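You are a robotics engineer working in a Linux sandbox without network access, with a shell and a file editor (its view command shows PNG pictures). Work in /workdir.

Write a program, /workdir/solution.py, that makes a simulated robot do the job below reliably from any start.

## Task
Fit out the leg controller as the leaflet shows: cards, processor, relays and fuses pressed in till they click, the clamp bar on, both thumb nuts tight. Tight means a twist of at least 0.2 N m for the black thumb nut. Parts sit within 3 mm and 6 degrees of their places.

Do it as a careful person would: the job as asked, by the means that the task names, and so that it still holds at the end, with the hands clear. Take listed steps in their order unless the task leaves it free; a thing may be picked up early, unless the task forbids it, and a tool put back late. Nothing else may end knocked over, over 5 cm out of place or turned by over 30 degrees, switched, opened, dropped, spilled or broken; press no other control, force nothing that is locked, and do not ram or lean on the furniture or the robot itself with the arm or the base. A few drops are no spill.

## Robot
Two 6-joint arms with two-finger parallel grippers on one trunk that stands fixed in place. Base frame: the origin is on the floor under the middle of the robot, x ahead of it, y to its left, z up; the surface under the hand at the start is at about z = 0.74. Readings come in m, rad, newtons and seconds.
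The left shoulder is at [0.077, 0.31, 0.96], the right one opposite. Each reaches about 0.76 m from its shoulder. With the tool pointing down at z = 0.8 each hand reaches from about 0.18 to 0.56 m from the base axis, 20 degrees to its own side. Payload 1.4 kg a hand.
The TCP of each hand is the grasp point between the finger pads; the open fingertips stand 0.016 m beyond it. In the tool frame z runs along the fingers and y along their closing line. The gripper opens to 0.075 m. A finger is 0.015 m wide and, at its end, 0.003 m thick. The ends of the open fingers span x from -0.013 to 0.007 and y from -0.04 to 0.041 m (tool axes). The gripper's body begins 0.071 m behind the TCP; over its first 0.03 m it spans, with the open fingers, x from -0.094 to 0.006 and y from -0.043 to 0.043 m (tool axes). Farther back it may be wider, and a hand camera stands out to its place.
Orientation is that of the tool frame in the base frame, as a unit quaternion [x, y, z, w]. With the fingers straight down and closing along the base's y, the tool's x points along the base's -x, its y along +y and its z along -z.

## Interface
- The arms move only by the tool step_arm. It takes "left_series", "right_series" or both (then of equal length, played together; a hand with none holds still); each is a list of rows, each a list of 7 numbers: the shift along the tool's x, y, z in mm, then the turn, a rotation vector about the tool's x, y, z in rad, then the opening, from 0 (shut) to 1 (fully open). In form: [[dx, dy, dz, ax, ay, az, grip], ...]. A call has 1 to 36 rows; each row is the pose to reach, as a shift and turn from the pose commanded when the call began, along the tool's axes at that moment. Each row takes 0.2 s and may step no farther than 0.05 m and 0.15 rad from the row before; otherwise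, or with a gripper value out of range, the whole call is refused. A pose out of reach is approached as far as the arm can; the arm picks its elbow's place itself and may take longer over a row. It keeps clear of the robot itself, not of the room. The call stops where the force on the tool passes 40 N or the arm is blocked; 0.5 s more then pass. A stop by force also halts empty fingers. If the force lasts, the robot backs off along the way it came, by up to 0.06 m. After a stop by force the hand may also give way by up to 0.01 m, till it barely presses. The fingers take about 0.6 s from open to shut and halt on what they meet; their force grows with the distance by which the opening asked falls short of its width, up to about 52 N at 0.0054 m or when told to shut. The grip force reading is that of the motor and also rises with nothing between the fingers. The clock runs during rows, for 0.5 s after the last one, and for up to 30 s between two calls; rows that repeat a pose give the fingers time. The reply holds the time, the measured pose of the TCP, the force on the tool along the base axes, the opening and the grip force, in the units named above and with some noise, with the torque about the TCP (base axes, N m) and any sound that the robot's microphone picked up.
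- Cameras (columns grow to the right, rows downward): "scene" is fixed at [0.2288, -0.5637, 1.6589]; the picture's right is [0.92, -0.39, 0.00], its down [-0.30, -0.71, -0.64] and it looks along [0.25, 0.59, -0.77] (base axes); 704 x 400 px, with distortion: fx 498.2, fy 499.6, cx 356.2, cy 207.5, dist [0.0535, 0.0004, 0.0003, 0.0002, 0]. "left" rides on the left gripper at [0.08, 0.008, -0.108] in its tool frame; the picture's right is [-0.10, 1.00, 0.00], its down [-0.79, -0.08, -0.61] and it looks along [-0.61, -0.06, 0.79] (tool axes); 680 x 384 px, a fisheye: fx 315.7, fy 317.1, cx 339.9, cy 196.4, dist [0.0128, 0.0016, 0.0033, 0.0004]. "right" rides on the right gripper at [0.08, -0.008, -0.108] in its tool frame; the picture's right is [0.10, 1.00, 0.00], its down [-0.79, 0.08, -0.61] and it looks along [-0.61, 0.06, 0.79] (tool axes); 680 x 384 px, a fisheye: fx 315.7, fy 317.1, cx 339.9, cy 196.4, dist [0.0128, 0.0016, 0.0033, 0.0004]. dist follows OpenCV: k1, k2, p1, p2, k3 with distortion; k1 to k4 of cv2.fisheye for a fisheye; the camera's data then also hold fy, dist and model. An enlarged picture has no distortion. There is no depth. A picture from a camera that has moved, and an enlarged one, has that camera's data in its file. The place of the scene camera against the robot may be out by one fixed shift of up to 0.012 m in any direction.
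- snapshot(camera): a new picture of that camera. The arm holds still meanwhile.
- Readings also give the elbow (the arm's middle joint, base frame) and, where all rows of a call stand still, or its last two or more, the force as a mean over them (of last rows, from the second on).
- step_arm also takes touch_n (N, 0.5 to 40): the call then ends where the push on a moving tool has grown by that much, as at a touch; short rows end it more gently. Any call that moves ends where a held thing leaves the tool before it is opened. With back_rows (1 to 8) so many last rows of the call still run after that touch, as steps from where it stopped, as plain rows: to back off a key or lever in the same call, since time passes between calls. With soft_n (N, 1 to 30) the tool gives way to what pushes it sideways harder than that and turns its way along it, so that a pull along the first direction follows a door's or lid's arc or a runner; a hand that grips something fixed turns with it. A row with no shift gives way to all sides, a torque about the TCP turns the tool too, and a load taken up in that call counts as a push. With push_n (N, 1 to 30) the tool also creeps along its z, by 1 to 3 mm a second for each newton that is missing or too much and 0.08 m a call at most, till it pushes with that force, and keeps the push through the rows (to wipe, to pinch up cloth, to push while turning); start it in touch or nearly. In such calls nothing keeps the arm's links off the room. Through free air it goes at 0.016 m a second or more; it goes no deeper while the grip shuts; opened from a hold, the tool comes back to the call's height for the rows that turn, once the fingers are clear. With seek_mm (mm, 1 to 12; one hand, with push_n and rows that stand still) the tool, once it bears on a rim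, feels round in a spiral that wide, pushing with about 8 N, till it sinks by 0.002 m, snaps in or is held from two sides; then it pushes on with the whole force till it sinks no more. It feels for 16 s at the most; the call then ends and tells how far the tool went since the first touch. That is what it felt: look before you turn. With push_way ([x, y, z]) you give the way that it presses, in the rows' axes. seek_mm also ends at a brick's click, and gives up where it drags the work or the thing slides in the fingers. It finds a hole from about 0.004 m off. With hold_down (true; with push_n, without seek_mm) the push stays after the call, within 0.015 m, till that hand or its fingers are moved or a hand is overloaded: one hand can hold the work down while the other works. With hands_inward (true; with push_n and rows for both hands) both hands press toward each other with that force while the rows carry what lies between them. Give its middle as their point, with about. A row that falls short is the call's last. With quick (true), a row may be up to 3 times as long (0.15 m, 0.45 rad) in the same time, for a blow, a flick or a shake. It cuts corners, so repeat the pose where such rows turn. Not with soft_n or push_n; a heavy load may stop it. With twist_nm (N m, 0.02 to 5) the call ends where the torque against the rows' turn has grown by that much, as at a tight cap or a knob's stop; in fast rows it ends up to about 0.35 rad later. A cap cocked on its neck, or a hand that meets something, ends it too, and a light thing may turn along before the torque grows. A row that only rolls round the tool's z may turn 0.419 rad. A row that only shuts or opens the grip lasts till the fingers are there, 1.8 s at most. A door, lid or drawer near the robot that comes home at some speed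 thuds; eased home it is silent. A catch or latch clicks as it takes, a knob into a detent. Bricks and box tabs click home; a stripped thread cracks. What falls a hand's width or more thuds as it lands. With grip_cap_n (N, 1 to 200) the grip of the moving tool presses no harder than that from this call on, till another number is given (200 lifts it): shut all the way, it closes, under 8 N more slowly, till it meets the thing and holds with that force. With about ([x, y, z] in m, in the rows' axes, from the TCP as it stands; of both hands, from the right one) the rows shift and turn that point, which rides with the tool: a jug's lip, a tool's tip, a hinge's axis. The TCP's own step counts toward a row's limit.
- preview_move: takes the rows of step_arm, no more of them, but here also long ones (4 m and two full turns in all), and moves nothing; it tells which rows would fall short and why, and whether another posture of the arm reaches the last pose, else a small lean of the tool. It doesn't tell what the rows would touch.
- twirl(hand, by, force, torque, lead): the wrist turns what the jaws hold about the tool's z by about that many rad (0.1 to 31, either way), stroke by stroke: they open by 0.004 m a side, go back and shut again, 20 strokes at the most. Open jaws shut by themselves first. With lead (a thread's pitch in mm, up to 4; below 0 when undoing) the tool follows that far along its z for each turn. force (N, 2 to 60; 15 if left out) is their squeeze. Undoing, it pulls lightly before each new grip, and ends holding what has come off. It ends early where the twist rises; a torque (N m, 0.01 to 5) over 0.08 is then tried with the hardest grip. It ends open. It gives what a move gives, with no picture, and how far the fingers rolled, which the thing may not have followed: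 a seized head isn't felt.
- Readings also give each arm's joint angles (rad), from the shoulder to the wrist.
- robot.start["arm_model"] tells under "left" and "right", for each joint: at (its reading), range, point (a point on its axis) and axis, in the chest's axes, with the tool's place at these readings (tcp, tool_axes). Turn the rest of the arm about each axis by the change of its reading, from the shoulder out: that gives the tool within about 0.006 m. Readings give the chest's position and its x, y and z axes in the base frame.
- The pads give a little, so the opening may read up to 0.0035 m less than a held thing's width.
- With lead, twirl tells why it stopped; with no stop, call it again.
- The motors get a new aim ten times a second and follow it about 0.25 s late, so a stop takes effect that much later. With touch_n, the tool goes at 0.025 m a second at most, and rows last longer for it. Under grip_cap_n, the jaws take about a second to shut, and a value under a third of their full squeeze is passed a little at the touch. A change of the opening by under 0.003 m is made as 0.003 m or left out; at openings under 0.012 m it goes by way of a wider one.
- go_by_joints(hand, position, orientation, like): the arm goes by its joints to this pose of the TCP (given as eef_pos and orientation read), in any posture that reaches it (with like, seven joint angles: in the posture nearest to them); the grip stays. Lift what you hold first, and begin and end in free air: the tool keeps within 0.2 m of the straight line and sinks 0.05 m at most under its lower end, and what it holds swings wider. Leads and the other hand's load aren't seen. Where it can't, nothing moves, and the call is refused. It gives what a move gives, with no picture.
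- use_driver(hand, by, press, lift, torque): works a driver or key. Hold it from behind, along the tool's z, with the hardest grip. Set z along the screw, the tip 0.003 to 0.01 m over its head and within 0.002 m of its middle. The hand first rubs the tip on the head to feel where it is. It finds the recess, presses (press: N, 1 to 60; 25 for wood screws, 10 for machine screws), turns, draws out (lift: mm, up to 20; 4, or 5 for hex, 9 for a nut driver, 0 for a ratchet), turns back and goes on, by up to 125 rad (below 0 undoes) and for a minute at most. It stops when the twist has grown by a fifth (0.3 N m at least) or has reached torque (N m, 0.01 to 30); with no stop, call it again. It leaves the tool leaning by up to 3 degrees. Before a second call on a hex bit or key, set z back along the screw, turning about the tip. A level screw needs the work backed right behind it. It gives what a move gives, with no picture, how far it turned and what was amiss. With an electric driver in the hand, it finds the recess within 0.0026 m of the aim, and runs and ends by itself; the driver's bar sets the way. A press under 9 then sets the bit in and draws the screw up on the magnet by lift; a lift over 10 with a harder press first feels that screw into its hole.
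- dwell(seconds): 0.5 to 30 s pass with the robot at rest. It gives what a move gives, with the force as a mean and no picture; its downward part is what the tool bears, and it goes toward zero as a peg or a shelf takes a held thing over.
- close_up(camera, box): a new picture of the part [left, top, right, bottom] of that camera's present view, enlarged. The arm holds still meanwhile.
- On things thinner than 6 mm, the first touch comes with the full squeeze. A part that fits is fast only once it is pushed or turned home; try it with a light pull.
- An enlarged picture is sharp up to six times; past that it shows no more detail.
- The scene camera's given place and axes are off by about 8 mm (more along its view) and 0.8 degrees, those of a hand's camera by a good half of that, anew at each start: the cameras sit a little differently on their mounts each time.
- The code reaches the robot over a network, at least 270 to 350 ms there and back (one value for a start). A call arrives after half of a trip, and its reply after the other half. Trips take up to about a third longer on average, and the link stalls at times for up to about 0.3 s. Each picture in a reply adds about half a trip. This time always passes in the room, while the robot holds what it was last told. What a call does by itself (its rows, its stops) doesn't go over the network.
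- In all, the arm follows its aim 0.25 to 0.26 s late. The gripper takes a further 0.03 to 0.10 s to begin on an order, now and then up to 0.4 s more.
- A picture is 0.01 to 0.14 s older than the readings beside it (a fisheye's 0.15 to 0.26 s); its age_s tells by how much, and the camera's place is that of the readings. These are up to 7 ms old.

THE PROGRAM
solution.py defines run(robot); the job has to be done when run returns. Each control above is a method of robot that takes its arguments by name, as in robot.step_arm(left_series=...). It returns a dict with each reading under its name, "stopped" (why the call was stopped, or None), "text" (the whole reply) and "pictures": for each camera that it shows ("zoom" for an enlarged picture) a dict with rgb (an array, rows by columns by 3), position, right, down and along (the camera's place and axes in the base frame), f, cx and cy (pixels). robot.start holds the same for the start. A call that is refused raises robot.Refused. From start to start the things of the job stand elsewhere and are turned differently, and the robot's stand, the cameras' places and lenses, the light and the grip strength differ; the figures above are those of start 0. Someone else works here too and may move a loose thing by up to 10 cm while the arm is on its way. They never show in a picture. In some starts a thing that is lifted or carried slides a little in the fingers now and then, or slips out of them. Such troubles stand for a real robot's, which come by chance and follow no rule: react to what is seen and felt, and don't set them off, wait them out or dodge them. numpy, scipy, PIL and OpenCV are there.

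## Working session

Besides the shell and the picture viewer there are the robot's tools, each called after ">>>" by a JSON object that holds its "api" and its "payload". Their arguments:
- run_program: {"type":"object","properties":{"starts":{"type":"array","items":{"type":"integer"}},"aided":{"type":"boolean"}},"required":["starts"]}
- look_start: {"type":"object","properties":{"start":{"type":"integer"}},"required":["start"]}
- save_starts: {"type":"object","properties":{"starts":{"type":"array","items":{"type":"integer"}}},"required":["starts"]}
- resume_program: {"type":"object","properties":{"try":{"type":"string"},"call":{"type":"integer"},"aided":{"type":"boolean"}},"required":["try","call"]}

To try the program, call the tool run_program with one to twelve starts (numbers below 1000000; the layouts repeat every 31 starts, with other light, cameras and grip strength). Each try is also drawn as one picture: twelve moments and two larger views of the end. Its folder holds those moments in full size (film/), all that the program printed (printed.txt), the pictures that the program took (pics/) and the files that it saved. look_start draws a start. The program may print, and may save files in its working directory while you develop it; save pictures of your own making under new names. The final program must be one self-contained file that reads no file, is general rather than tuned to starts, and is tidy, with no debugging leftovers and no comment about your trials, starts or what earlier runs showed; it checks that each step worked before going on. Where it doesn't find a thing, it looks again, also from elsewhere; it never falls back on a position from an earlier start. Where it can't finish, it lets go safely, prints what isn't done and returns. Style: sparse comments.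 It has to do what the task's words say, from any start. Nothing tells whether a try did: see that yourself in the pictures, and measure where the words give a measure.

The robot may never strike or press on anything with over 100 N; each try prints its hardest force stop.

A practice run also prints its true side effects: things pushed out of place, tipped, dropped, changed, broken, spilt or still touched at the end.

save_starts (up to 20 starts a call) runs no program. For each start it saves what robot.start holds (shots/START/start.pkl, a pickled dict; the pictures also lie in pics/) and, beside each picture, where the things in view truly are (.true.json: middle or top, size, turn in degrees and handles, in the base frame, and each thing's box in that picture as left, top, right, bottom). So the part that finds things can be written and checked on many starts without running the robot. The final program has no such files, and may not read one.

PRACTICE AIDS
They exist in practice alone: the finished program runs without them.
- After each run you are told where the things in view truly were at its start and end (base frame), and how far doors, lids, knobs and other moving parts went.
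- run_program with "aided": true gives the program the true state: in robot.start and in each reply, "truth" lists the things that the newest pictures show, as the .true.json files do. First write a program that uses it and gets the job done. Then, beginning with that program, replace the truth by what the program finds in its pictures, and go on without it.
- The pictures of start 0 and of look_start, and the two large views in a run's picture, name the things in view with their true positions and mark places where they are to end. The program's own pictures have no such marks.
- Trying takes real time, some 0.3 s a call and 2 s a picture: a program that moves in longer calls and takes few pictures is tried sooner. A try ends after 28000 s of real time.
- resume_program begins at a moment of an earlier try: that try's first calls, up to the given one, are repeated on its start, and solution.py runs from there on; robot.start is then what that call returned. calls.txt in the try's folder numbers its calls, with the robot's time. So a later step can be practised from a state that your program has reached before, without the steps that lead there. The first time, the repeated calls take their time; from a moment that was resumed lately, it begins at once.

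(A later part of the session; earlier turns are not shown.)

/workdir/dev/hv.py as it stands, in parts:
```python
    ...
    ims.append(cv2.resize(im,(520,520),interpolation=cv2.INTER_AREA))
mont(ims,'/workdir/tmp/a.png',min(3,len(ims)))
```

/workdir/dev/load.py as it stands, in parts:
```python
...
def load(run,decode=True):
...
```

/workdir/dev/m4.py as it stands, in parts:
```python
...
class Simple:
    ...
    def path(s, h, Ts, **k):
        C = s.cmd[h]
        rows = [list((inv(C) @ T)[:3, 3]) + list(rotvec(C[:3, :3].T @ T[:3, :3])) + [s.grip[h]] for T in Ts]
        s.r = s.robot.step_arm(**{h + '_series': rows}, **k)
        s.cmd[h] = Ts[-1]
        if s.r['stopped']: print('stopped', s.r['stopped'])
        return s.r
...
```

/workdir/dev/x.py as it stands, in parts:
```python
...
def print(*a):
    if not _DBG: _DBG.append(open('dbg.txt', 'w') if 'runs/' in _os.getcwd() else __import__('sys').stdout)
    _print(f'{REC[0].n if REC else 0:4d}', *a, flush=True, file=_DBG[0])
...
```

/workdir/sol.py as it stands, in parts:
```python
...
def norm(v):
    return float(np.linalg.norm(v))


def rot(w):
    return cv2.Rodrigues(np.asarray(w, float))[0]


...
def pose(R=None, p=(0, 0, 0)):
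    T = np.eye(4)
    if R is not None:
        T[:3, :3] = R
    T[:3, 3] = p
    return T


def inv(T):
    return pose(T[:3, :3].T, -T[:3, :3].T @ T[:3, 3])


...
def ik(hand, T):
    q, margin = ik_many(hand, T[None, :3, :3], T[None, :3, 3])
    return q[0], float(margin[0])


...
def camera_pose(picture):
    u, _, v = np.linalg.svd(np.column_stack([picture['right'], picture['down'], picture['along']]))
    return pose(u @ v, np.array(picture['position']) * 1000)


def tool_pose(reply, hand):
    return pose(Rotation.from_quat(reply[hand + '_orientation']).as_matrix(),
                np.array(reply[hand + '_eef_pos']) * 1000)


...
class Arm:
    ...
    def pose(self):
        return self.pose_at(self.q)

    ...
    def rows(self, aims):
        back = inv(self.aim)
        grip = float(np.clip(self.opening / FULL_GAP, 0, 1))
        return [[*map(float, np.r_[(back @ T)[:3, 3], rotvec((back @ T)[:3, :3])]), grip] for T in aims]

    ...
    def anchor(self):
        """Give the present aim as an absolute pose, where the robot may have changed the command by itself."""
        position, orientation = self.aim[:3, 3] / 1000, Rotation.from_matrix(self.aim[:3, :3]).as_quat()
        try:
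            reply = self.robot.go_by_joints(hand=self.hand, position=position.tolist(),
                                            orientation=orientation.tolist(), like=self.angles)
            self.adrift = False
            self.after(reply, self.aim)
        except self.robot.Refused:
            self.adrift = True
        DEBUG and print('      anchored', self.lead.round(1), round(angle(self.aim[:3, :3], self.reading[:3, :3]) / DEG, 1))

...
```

```bash
cd /workdir && export OMP_NUM_THREADS=1 OPENBLAS_NUM_THREADS=1; cat > dev/fr.py <<'E'
# leads against motion, per joint, over the small moves of a run
from dev.re import *
from sol import *
import matplotlib; matplotlib.use('Agg'); import matplotlib.pyplot as plt
def row(r): return pose(rot(np.array(r[3:6])),r[:3])
fig,ax=plt.subplots(len(sys.argv)-1,6,figsize=(18,3*(len(sys.argv)-1)),squeeze=False)
for a,spec in zip(ax,sys.argv[1:]):
    run,h=spec.split(':'); L=[e for e in load(run,False) if e[1]!='note']
    aim=tool_pose(L[0][3],h); q=ik(h,aim)[0]; D=[]
    for n,name,k,r in L[1:]:
        if h+'_eef_pos' not in r: continue
        T=tool_pose(r,h); rows=k.get(h+'_series'); q2=ik(h,T)[0]
        if name=='go_by_joints' and k['hand']==h: aim=pose(Rotation.from_quat(k['orientation']).as_matrix(),np.array(k['position'])*1000)
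        elif rows:
            aim=T if r['stopped'] else aim@row(rows[-1])
            if 1<len(rows)<8 and norm(rows[-1][:3])<12 and not r['stopped'] and norm(aim[:3,3]-T[:3,3])<10 and 790<T[2,3]<830: D.append(np.r_[q2-q,ik(h,aim)[0]-q2,n]*1000)
        q=q2
    D=np.array(D)
    for j in range(6): a[j].scatter(D[:,j],D[:,6+j],s=5,c=D[:,12]); a[j].set_xlim(-25,25); a[j].set_ylim(-22,22); a[j].grid(); a[j].set_title(f'{spec[4:]} j{j+1}',fontsize=8)
plt.tight_layout(); plt.savefig('/workdir/tmp/a.png',dpi=75)
E
python3 -m dev.fr 043_start1:left 043_start3:left 043_start20:right
```

```text
Traceback (most recent call last):
  File "/workdir/dev/fr.py", line 4, in <module>
    import matplotlib; matplotlib.use('Agg'); import matplotlib.pyplot as plt
    ^^^^^^^^^^^^^^^^^
ModuleNotFoundError: No module named 'matplotlib'
```

View /workdir/tmp/a.png

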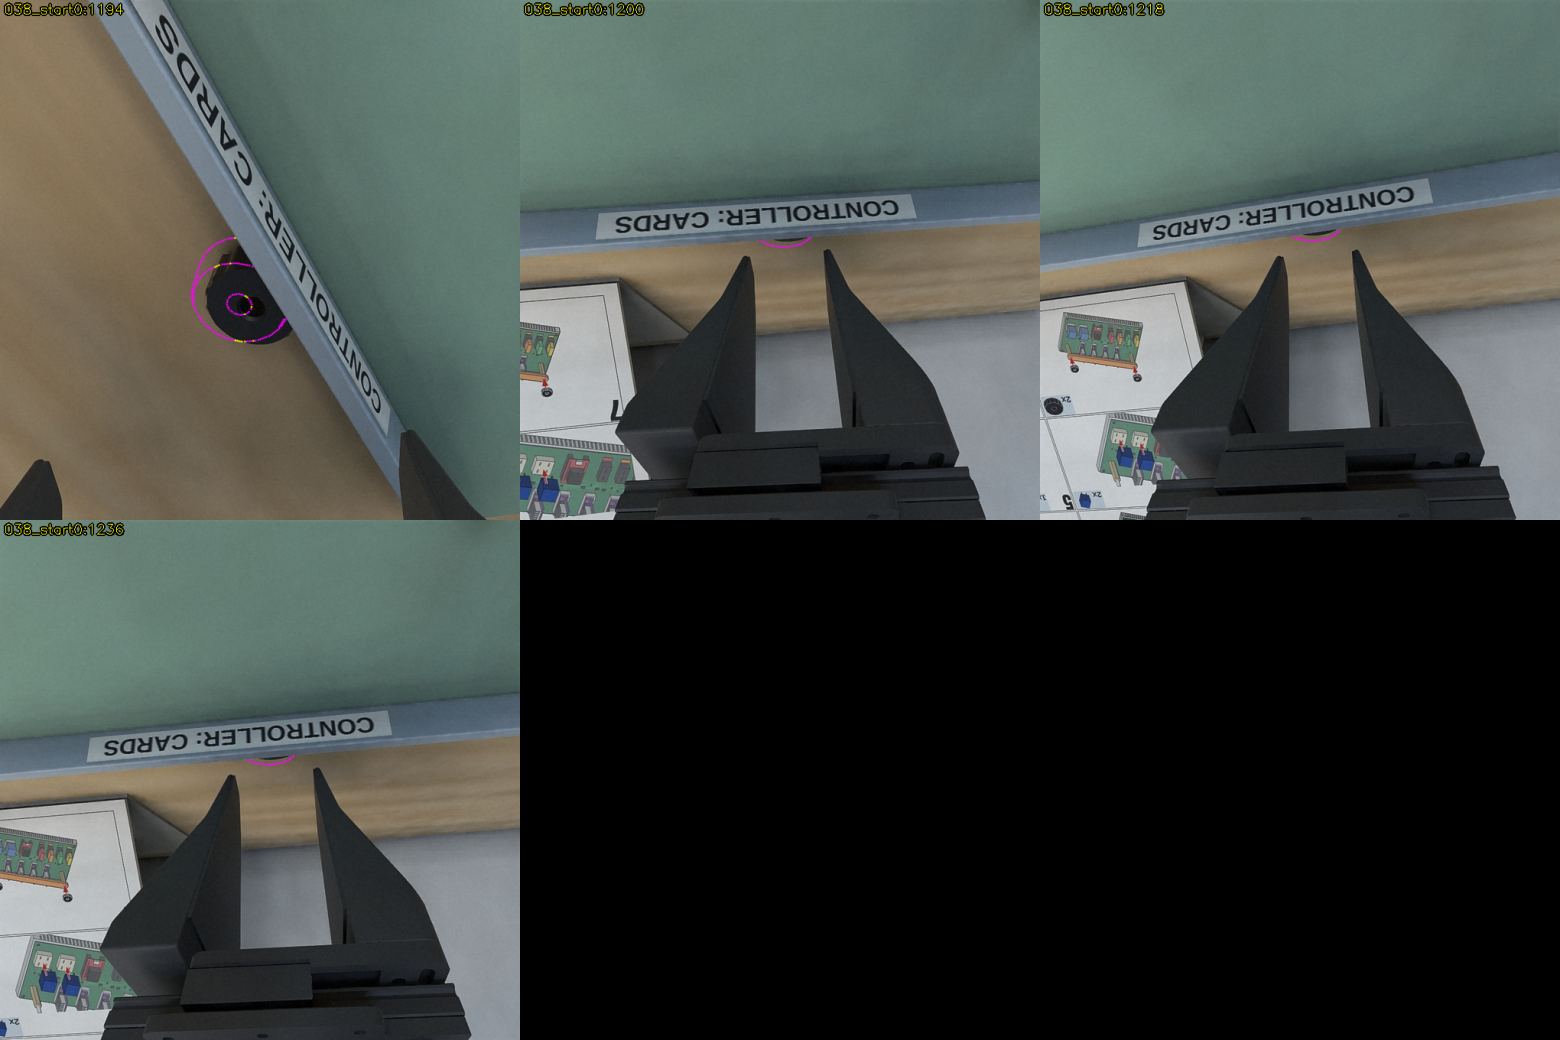

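```bash
cd /workdir && export OMP_NUM_THREADS=1 OPENBLAS_NUM_THREADS=1; cat > dev/fr.py <<'E'
# python3 -m dev.fr RUN hand a b : joint motion and lead per call (mrad)
from dev.re import *
from sol import *
def row(r): return pose(rot(np.array(r[3:6])),r[:3])
run,h=sys.argv[1:3]; spans=np.array(sys.argv[3:],int).reshape(-1,2); L=[e for e in load(run,False) if e[1]!='note']
aim=T0=tool_pose(L[0][3],h); q=ik(h,aim)[0]
f=lambda v:' '.join(f'{x:3.0f}' for x in v)
for n,name,k,r in L[1:]:
    if h+'_eef_pos' not in r: continue
    T=tool_pose(r,h); rows=k.get(h+'_series'); q2=ik(h,T)[0]
    if name=='go_by_joints' and k['hand']==h: aim=pose(Rotation.from_quat(k['orientation']).as_matrix(),np.array(k['position'])*1000)
    elif rows:
        aim=T if r['stopped'] else aim@row(rows[-1])
        if any(a<=n<=b for a,b in spans): print(n,len(rows),'|',f((q2-q)*1000),'|',f((ik(h,aim)[0]-q2)*1000),'|',(T[:3,3]-T0[:3,3]).round(1))
    q,T0=q2,T
E
python3 -m dev.fr 043_start1 left 405 413 423 434 636 645 | cut -c6-;
```

```text
405 4 |   3   4  38 -31  -1   3 |   5 -16  27 -19  -0  -4 | [ -0.3   2.3 -12.4]
406 5 |   5  -4  28 -36   2  -9 |   4  -3   5  -4   0   1 | [ 3.5  0.8 -4.7]
408 4 |   0   5   0  -7  -3   2 |   4  -7  18 -11   3  -0 | [ 0.5 -0.8 -2.3]
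409 7 |   1   0  17 -15   2  -1 |   3   0   5  -4   4   2 | [ 0.1  1.  -4.6]
410 2 |  -1  -0   1  -1   0  -1 |   3   4   3  -5   4   4 | [-0.2 -0.2 -0.1]
411 3 |  -1   9 -12  -2  -0   1 |   3   2  12  -5   5   5 | [ 1.5 -1.8 -0.7]
412 5 |  -4   1   3  -2   5  -1 |   5   5  15  -5   0   7 | [-1.3 -0.9 -1.3]
413 11 |  -0   6  -4   4  -1   4 |  -1  53  41  55  27  -1 | [-0.8  0.4 -2.4]
423 5 |  -1 -62 159 -86  -1   1 |  -1   1 -14   9  -0   0 | [-6.2  4.4 -9.6]
424 3 |   0  -2 -35  18   4  -1 |  -0   1  12  -4  -4   2 | [ 3.6 -2.3 10.9]
426 3 |   0   1  36 -15  -2   3 |   0  -2  -6  -1  -3  -0 | [ -3.6   3.1 -10.9]
427 3 |   1   1 -17  -1  -3  -1 |   1  -3   7  -7  -1  -0 | [ 3.2 -2.5  4.9]
428 4 |   3  -0  27 -18  -1   0 |   1  -4  -1  -3   0  -0 | [-0.4  2.7 -7.2]
429 5 |   1  -1   6 -11   3  -5 |   4  -4   3  -2  -2   5 | [ 1.3  0.1 -1.1]
430 3 |   1  -5   0   1  -1   4 |   6   0   4  -2  -2   5 | [0.6 0.  2.7]
431 4 |   3   4   4  -3  -0  -0 |   4  -0   1   2  -3   5 | [ 0.7  1.9 -3.2]
432 2 |   1  -4   9  -7  -3   1 |   2   5  -4   4  -0   5 | [ 0.   0.  -0.1]
433 5 |  -1 -11  26 -24   0  -1 |   2  21 -29  24   1   6 | [ 0.1 -0.8 -0.6]
434 11 |  -3  16 -25  21   3   3 |   1  58  31  59  30  -2 | [-1.7 -0.3 -2.8]
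636 4 |  -2  -9  55 -23  10  -1 |  -1 -12   5 -12   2  -2 | [ -4.5   4.4 -11.2]
637 4 |  -1 -12   4 -17   2  -1 |  -0 -11   6  -5  -3   1 | [ 3.4 -3.1  6.5]
639 3 |   1 -13  43 -30  -5   2 |  -1  -3 -11   7  -1   0 | [-1.2  1.2 -4.4]
640 5 |   1  -2  13 -13  -0  -1 |   1   6 -27  18  -2   2 | [ 0.6  0.5 -2.1]
641 3 |   1   7 -29  22  -0   1 |   2   8 -15   8  -2   2 | [ 1.1 -0.4  3.6]
642 5 |   1   7   2  -4  -0   0 |   2   6 -13   8  -2   2 | [ 0.1  0.7 -4.1]
643 3 |   1  -1   4  -4  -0   0 |   2   7  -8   4  -2   1 | [ 0.5  0.1 -0.3]
644 5 |   1   2   3  -6   2   1 |   2   6   1  -1  -3   1 | [ 0.9  0.1 -1.5]
645 12 |  -1  -5  20 -14   0  -1 |   1  61  23  69  28  -1 | [-1.3  0.4 -2.8]
```

```bash
cd /workdir && export OMP_NUM_THREADS=1 OPENBLAS_NUM_THREADS=1; cat > /tmp/a.py <<'E'
import sys,time; sys.path.insert(0,'/workdir')
from dev.re import *
from sol import *
def row(r): return pose(rot(np.array(r[3:6])),r[:3])
run,h='043_start1','left'; L=[e for e in load(run,False) if e[1]!='note']
aim=T0=tool_pose(L[0][3],h); mount=inv(aim)@camera_pose(L[0][3]['pictures'][h])
for n,name,k,r in L[1:440]:
    if name=='close_up':
        if 421<n<434: print(n,'pic',(camera_pose(r['pictures']['zoom'])@inv(mount))[:3,3].round(1))
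        continue
    T=tool_pose(r,h); rows=k.get(h+'_series')
    if name=='go_by_joints' and k['hand']==h: aim=pose(Rotation.from_quat(k['orientation']).as_matrix(),np.array(k['position'])*1000)
    elif rows: aim=T if r['stopped'] else aim@row(rows[-1])
    if 419<n<434: print(n,len(rows or []),'t',r['clock'],'aim',aim[:3,3].round(1),'at',T[:3,3].round(1),r[h+'_joint angles'][1:5],'ik',ik(h,T)[0][1:4].round(3).tolist(),'aimq',ik(h,aim)[0][1:4].round(3).tolist())
E
python3 /tmp/a.py | cut -c6-220 | sed 's/  */ /g'
```

```text
420 2 t 949.5 aim [ 478.2 -119.5 823.3] at [ 477.8 -118.8 824.6] [1.222, 0.0, 0.572, 0.915] ik [1.219, 0.579, 0.91] aimq [1.234, 0.552, 0.924]
421 3 t 950.9 aim [ 477.9 -119.6 828.6] at [ 478.9 -119.3 828.3] [1.234, 0.0, 0.532, 0.941] ik [1.239, 0.523, 0.947] aimq [1.24, 0.518, 0.953]
422 6 t 953.0 aim [ 475.8 -120.2 835. ] at [ 477. -120.1 836.1] [1.236, 0.0, 0.494, 0.977] ik [1.237, 0.494, 0.978] aimq [1.239, 0.492, 0.981]
423 5 t 954.9 aim [ 471.1 -116.7 829.9] at [ 470.8 -115.7 826.5] [1.175, 0.0, 0.653, 0.892] ik [1.174, 0.652, 0.892] aimq [1.175, 0.639, 0.901]
424 3 t 956.4 aim [ 472.3 -117.3 833.3] at [ 474.4 -118. 837.4] [1.169, 0.0, 0.623, 0.908] ik [1.173, 0.617, 0.91] aimq [1.174, 0.629, 0.906]
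425 pic [ 474.3 -118.9 837.8]
426 3 t 958.5 aim [ 471.9 -116.3 829.5] at [ 470.8 -114.9 826.5] [1.175, 0.0, 0.651, 0.895] ik [1.174, 0.653, 0.894] aimq [1.172, 0.647, 0.893]
427 3 t 959.9 aim [ 474.8 -117.2 831.5] at [ 474. -117.4 831.4] [1.171, 0.0, 0.642, 0.888] ik [1.175, 0.636, 0.893] aimq [1.172, 0.642, 0.887]
428 4 t 961.6 aim [ 475.3 -115.1 827. ] at [ 473.6 -114.7 824.2] [1.176, 0.0, 0.661, 0.876] ik [1.175, 0.663, 0.876] aimq [1.171, 0.662, 0.872]
429 5 t 963.5 aim [ 477. -113.3 825. ] at [ 474.9 -114.6 823.1] [1.175, 0.0, 0.668, 0.866] ik [1.174, 0.669, 0.865] aimq [1.17, 0.672, 0.863]
430 3 t 965.2 aim [ 477.4 -112.2 824.8] at [ 475.5 -114.6 825.8] [1.171, 0.0, 0.667, 0.869] ik [1.169, 0.669, 0.867] aimq [1.169, 0.673, 0.865]
431 4 t 966.8 aim [ 477.3 -111.1 822.6] at [ 476.2 -112.7 822.6] [1.173, 0.0, 0.674, 0.864] ik [1.173, 0.674, 0.864] aimq [1.172, 0.674, 0.865]
432 2 t 968.1 aim [ 477. -111.4 820.7] at [ 476.2 -112.7 822.5] [1.169, 0.0, 0.682, 0.857] ik [1.169, 0.683, 0.856] aimq [1.174, 0.679, 0.86]
433 5 t 970.0 aim [ 476.3 -111.8 817.5] at [ 476.3 -113.5 821.9] [1.159, 0.0, 0.707, 0.834] ik [1.158, 0.709, 0.832] aimq [1.179, 0.68, 0.856]
```

```bash
cd /workdir && wc -l src/* && cat src/70_job*
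```

```text
   159 src/10_geom.py
   141 src/20_model.py
   133 src/25_things.py
    60 src/27_kinds.py
   278 src/30_vision.py
   144 src/35_search.py
   352 src/40_arm.py
   158 src/45_space.py
   285 src/50_world.py
   327 src/55_grasps.py
   160 src/60_moves.py
   210 src/65_hands.py
   340 src/70_job.py
     8 src/80_run.py
  2755 total
# ---------------------------------------------------------------- the job

class Fitter(Handler):
    def free_seats(self, kind):
        taken = [p.seat[:3, 3] for p in self.world.parts if p.seat is not None]
        return [seat for seat in kind.seats if all(norm(seat[:3, 3] - t) > 1 for t in taken)]

    def route(self, part, seats):
        return Route(self.arms, self.heights(part), part.kind, [self.world.chassis @ seat for seat in seats],
                     self.failed[part.kind])

    def choose(self, kind):
        """The loose part of that kind that is to be fitted next, looked at closely."""
        world = self.world
        for _ in range(2):
            if not world.loose(kind):
                self.survey()
        if not world.loose(kind):
            raise Trouble(f'no {kind.name} was found')
        part = min(world.loose(kind), key=lambda p: (not world.over_chassis(p.centre), len(p.tried), -p.centre[2]))
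        self.inspect(part)
        return part

    def fetch(self, part, seats):
        for drags_left in (2, 1, 0):
            heights = self.heights(part)
            part.T = heights.settled(part.model, part.T)
            cost, arm, grasp = self.route(part, seats).start(part, heights, part.tried)
            DEBUG and print('  plan', part.kind.name, round(cost, 1), arm and (arm.hand, fmt(grasp.T), float(grasp.width), fmt(part.T @ grasp.T)))
            if (arm and len(part.tried) < 3) or not (drags_left and self.drag(part)):
                break
            self.inspect(part)
        if arm is None:
            part.tried.append(np.eye(4))
            raise Trouble(f'the {part.kind.name} cannot be gripped')
        self.pick(part, arm, grasp)

    def bring(self, part, seats):
        """Hand the part on till it is held so that it can go onto a seat; gives that seat."""
        kind = part.kind
        route = self.route(part, seats)
        for _ in range(8):
            T = inv(part.held)
            lever = norm((T[:3, 3] + 8 * T[:3, 2])[:2] * (1 - T[:2, 1] ** 2))
            hold = Grasps(T[None], *np.array([[part.width], [0], [lever], [0]]))
            direct = np.minimum(route.seat_costs(part.arm, hold), route.seat_costs(part.arm, hold, 3) + 2)[:, :, 0]
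            direct += route.shunning(part.arm, hold)
            cost, _, grasp, place = route.handover(part.arm, hold, direct.min())
            DEBUG and print('  bring', part.arm.hand, round(direct.min(), 1), round(cost, 1), grasp is not None and (fmt(grasp.T), fmt(place)))
            if grasp is not None:
                self.hand_over(part, grasp, place)
            elif np.isfinite(cost):
                i, k = np.unravel_index(direct.argmin(), direct.shape)
                part.held = part.held @ inv(kind.symmetries[k])
                return seats[i]
            else:
                break
        raise Awkward(f'the {kind.name} is held awkwardly')

    def tool_at(self, part, seat, offset):
        return self.world.chassis @ seat @ pose(None, offset) @ inv(part.held)

    def to_seat(self, part, seat):
        """The part's pose in its seat's frame."""
        return part.kind.nearest(inv(self.world.chassis @ seat) @ part.pose, np.eye(4))

    def stands_in(self, part, seat):
        T = self.to_seat(part, seat)
        return norm(T[:2, 3]) < 3.5 and -4 < T[2, 3] < part.kind.travel - 1.5 and angle(T[:3, :3], np.eye(3)) < 10 * DEG

    def watch(self, part, seat, track=True):
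        """Look how the held part stands to its seat; gives its offset."""
        if part.arm.empty:
            self.lose(part, 'has left the fingers')
        view = self.look(part.arm, apply(self.world.chassis @ seat, [0, 0, 10]), 80 + part.model.radius)
        if track:
            self.track(part, view)
        DEBUG and print('    offset', fmt(self.to_seat(part, seat)))
        return self.to_seat(part, seat)[:3, 3]

    def hover(self, part, seat):
        self.park(self.other(part.arm))
        self.go(part.arm, self.tool_at(part, seat, [0, 0, part.kind.travel + 25]))
        self.watch(part, seat)

    def land(self, part, seat, aside):
        """Lower the part into its seat's mouth, or lightly onto the rim."""
        arm, top = part.arm, part.kind.travel
        arm.glide(self.tool_at(part, seat, [*aside, top + 10]), 9, 4, within=2.5, tries=1)
        self.watch(part, seat)
        arm.glide(self.tool_at(part, seat, [*aside, top + 2]), 4.5, 2, within=1.2)
        arm.glide(self.tool_at(part, seat, [*aside, top - 2]), 2.2, 2, tries=0)
        self.world.estimate.touch()
        DEBUG and print('    landed', fmt(self.to_seat(part, seat)), aside)

    def bear(self, part, seat, offset, force):
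        part.arm.push(self.tool_at(part, seat, offset), force, (self.world.chassis @ seat)[:3, 3])

    def lift_off(self, part, seat):
        """Raise the part from its seat; False if the seat holds on to it."""
        part.arm.relax()
        x, y, _ = self.to_seat(part, seat)[:3, 3]
        return part.arm.glide(self.tool_at(part, seat, [x, y, part.kind.travel + 14]), 6, 3, tries=0)

    def enter(self, part, seat, aside):
        """Bear on the part, and feel round if need be; gives whether it has sunk into its slots."""
        arm, top = part.arm, part.kind.travel
        for feeling in (False, True):
            self.bear(part, seat, [*aside, top - 2], 8)
            if feeling:
                arm.feel(10, 3 if part.kind is PROCESSORS else 4)
            else:
                arm.relax()
            *off, height = self.watch(part, seat, track=False)
            if 'snap' in arm.heard or (norm(off) < 5 and -4 < height < top - (1.5 if feeling else 2.5)):
                return True
            if norm(off) > 6:
                break
        return False

    def press(self, arm, T, at):
        """Push harder and harder till a click is heard; gives whether it was."""
        for force in (13, 16, 19, 22, 25):
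            if 'snap' in arm.heard or not arm.thrust(T, force, at):
                break
            DEBUG and print('    press', force, fmt(inv(T) @ arm.pose))
        arm.relax()
        return 'snap' in arm.heard

    def plug_in(self, part, seat):
        """Set the part into its slots and press it; gives whether it has clicked."""
        arm, aside = part.arm, np.zeros(2)
        arm.heard = ''
        for _ in range(3):
            self.land(part, seat, aside)
            if self.enter(part, seat, aside):
                if self.press(arm, self.tool_at(part, seat, [0, 0, 1]), (self.world.chassis @ seat)[:3, 3]):
                    return True
                self.watch(part, seat)
                if self.stands_in(part, seat):
                    return False
            if not self.lift_off(part, seat):
                return False
            aside = self.random.uniform(-1.2, 1.2, 2)
        self.failed[part.kind].append((arm.hand, inv(part.held)))
        raise Trouble(f'the {part.kind.name} does not find its slots')

    def push_home(self, part, seat):
        """Press a part that stands in its slots with the shut fingertips; gives whether it has clicked."""
        rise = max(self.to_seat(part, seat)[2, 3], 0)
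        crown = apply(self.world.chassis @ seat, part.kind.crown)
        arm, T = fingertip_pose(self.arms, self.heights(part), crown)
        if arm is None:
            raise Trouble(f'the {part.kind.name} cannot be pressed from above')
        self.park(self.other(arm))
        arm.opening, arm.heard = 0.0, ''
        self.go(arm, shifted(T, (rise + 30) * EZ))
        for height, stride in ((12, 9), (2, 5)):
            self.look(arm, crown, 100)
            arm.glide(shifted(T, (rise + height) * EZ), stride, 3, within=2)
        self.world.estimate.touch()
        arm.push(shifted(T, rise * EZ), 8, crown)
        clicked = self.press(arm, shifted(T, EZ), crown)
        self.withdraw(arm, EZ, 35)
        return clicked

    def lay_bar(self, part, seat):
        """Put the bar down over both studs."""
        arm = part.arm
        for aside in (0, 0, 2.5, -2.5, 5, -5):
            self.land(part, seat, [aside, 0])
            arm.feel(8, 3)
            height = self.watch(part, seat)[2]
            if 3 < height < part.kind.travel - 4:
                self.bear(part, seat, [0, 0, 0], 6)
                height = self.watch(part, seat)[2]
                arm.relax()
            ends = apply(self.to_seat(part, seat), [(x, 0, 0) for x, _ in POSTS])
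            if height < 3.5 and ends[:, 2].max() < 9:
                return
            self.withdraw(arm, EZ, part.kind.travel + 22 - min(ends[:, 2]))
        self.failed[BARS].append((arm.hand, inv(part.held)))
        raise Trouble('the clamp bar does not go over the studs')

    def start_nut(self, part, seat):
        """Slip a nut over the end of its stud."""
        arm, aside = part.arm, np.zeros(2)
        for _ in range(4):
            self.land(part, seat, aside)
            self.bear(part, seat, [*aside, part.kind.travel - 2], 5)
            arm.feel(8, 3)
            *off, height = self.watch(part, seat, track=False)
            if (norm(off) < 3.5 and 0 < height < part.kind.travel - 2.5) or not self.lift_off(part, seat):
                return
            aside = self.random.uniform(-1.2, 1.2, 2)
        self.failed[NUTS].append((arm.hand, inv(part.held)))
        raise Trouble('the thumb nut does not go onto its stud')

    def nut_height(self, part, seat, arm):
        """Look how high a nut stands on its stud."""
        self.world.estimate.touch()
        view = self.look(arm, part.centre, 100)
        rise = self.to_seat(part, seat)[2, 3]
        part.T = self.sight(part, self.world.chassis @ seat @ pose(None, rise * EZ), view, 3)
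        if not self.stands_in(part, seat):
            raise Trouble('the thumb nut is not on its stud')
        DEBUG and print('    nut', fmt(self.to_seat(part, seat)))
        return self.to_seat(part, seat)[2, 3]

    def wrench(self, arm, aims, friction):
        """Turn step by step with the full grip; gives whether the twist has come up to the mark twice."""
        arm.grip(0)
        twists = []
        for T in aims:
            if arm.send([T] * 3):
                break
            twists.append(arm.twist - friction)
            if sum(twist > NUT_TWIST for twist in twists) == 2:
                break
        DEBUG and print('    twists', round(friction, 2), np.round(twists, 2))
        return sum(twist > NUT_TWIST for twist in twists) == 2

    def tighten(self, part, seat):
        """Run a nut down with a grip so light that it slips at the end, then pull it tight; gives whether it is."""
        arm, stroke = nut_strokes(self.arms, self.heights(part), self.world.chassis @ seat)
        stroke, rise = inv(self.world.chassis @ seat) @ stroke, self.to_seat(part, seat)[2, 3]
        drop = PITCH * (len(stroke) - 1) * STROKE_STEP / (2 * math.pi)

        def poses(lift=0):
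            return self.world.chassis @ seat @ pose(None, (max(rise - 1, 0) + lift) * EZ) @ stroke

        self.park(self.other(arm))
        arm.opening = NUT_WIDTH + 18
        self.go(arm, poses(40)[0])
        rise = self.nut_height(part, seat, arm)
        arm.glide(poses(15)[0], 9, 4, within=2.5, tries=1)
        frictions, down, tight = [], False, False
        for k in range(int(2 * NUTS.travel / drop)):
            if k % 3 == 0:
                rise = self.nut_height(part, seat, arm)
            if not arm.glide(poses()[0], 8, 3, within=1.5):
                raise Trouble('the fingers did not get round the thumb nut')
            aims = [arm.command(T) for T in poses()]
            if frictions and (down or rise < 1.3 + drop):
                tight = self.wrench(arm, aims[1:], np.median(frictions))
            else:
                arm.grip(0, cap=15)
                stopped = arm.send(aims + aims[-1:] * 2)
                down = bool(stopped) or arm.twist > np.median(frictions or [np.inf]) + 0.1
                DEBUG and print('    stroke', k, round(rise, 1), round(arm.gap, 1), arm.twist, down)
            if arm.gap < NUT_WIDTH - 4:
                self.lose(part, 'has left its stud')
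            arm.relax()
            arm.grip(NUT_WIDTH + 18)
            if tight:
                break
            rise -= drop
            turn = int(np.argmin([angle(T[:3, :3], arm.aim[:3, :3]) for T in aims]))
            arm.play([arm.command(T) for T in poses()[turn::-1]] + [arm.command(poses()[0])] * 2)
            frictions.append(abs(arm.twist))
        self.withdraw(arm, EZ, 30)
        return tight and self.nut_height(part, seat, arm) < 2.8

    def finish(self, part, seats):
        """Bring home a part that has been left standing in one of the seats; gives whether it is home now."""
        kind = part.kind
        for seat in seats:
            DEBUG and norm(self.to_seat(part, seat)[:3, 3]) < 30 and print('  stands', fmt(self.to_seat(part, seat)))
            if self.stands_in(part, seat):
                if kind is BARS:
                    home = np.abs(apply(self.to_seat(part, seat), [(x, 0, 0) for x, _ in POSTS])[:, 2]).max() < 4
                elif kind is NUTS:
                    home = self.tighten(part, seat)
                else:
                    home = self.push_home(part, seat)
                    if not home:
                        self.inspect(part)
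                        home = norm(self.to_seat(part, seat)[:3, 3]) < 1.5
                part.seat = seat if home else None
        return part.seat is not None

    def fit(self, kind):
        """Put one part of that kind in its place."""
        seats = self.free_seats(kind)
        part = next((arm.part for arm in self.arms if arm.part), None) or self.choose(kind)
        if not part.arm:
            if self.finish(part, seats):
                return
            self.fetch(part, seats)
        seat = self.bring(part, seats)
        self.hover(part, seat)
        clicked = {BARS: self.lay_bar, NUTS: self.start_nut}.get(kind, self.plug_in)(part, seat)
        if clicked:
            part.seat = seat
        self.let_go(part.arm, part.width)
        if not clicked:
            self.inspect(part)
            if not self.finish(part, seats):
                raise Trouble(f'the {kind.name} is not home')

    def regain(self, trouble, start_over):
        """Bring the hands into free air and find out how things stand."""
        for arm in self.arms:
            arm.relax()
            if not arm.part and arm.opening < arm.gap - 1:
                arm.grip(arm.gap + 2 * RELEASE)
            if self.clearances(arm, self.heights(), [arm.q, arm.q])[0].min() < 12:
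                self.withdraw(arm, EZ if arm.part else way_up(arm.pose), 40)
                arm.play([arm.aim] * 2)
        if isinstance(trouble, Lost):
            self.search_near(trouble.point, 110)
        for part in [arm.part for arm in self.arms if arm.part]:
            if start_over or isinstance(trouble, Awkward):
                self.failed[part.kind].append((part.arm.hand, inv(part.held)))
                self.set_down(part)
            else:
                self.check_hold(part)

    def clear_away(self):
        """Lay down whatever is still held, and draw both hands back."""
        for arm in self.arms:
            if arm.part:
                self.set_down(arm.part)
        for arm in self.arms:
            self.park(arm)

    def persist(self, action, *args):
        """Do a step, and try again after whatever goes wrong; gives whether it is done."""
        for attempt in range(18):
            try:
                if self.trouble:
                    self.regain(self.trouble, attempt % 5 == 4)
                    self.trouble = None
                action(*args)
                return True
            except Exception as error:
                DEBUG and print('TROUBLE', type(error).__name__, error, '' if isinstance(error, Trouble) else traceback.format_exc()[-700:])
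                self.trouble = error
        print('Giving up:', self.trouble)
        return False
```

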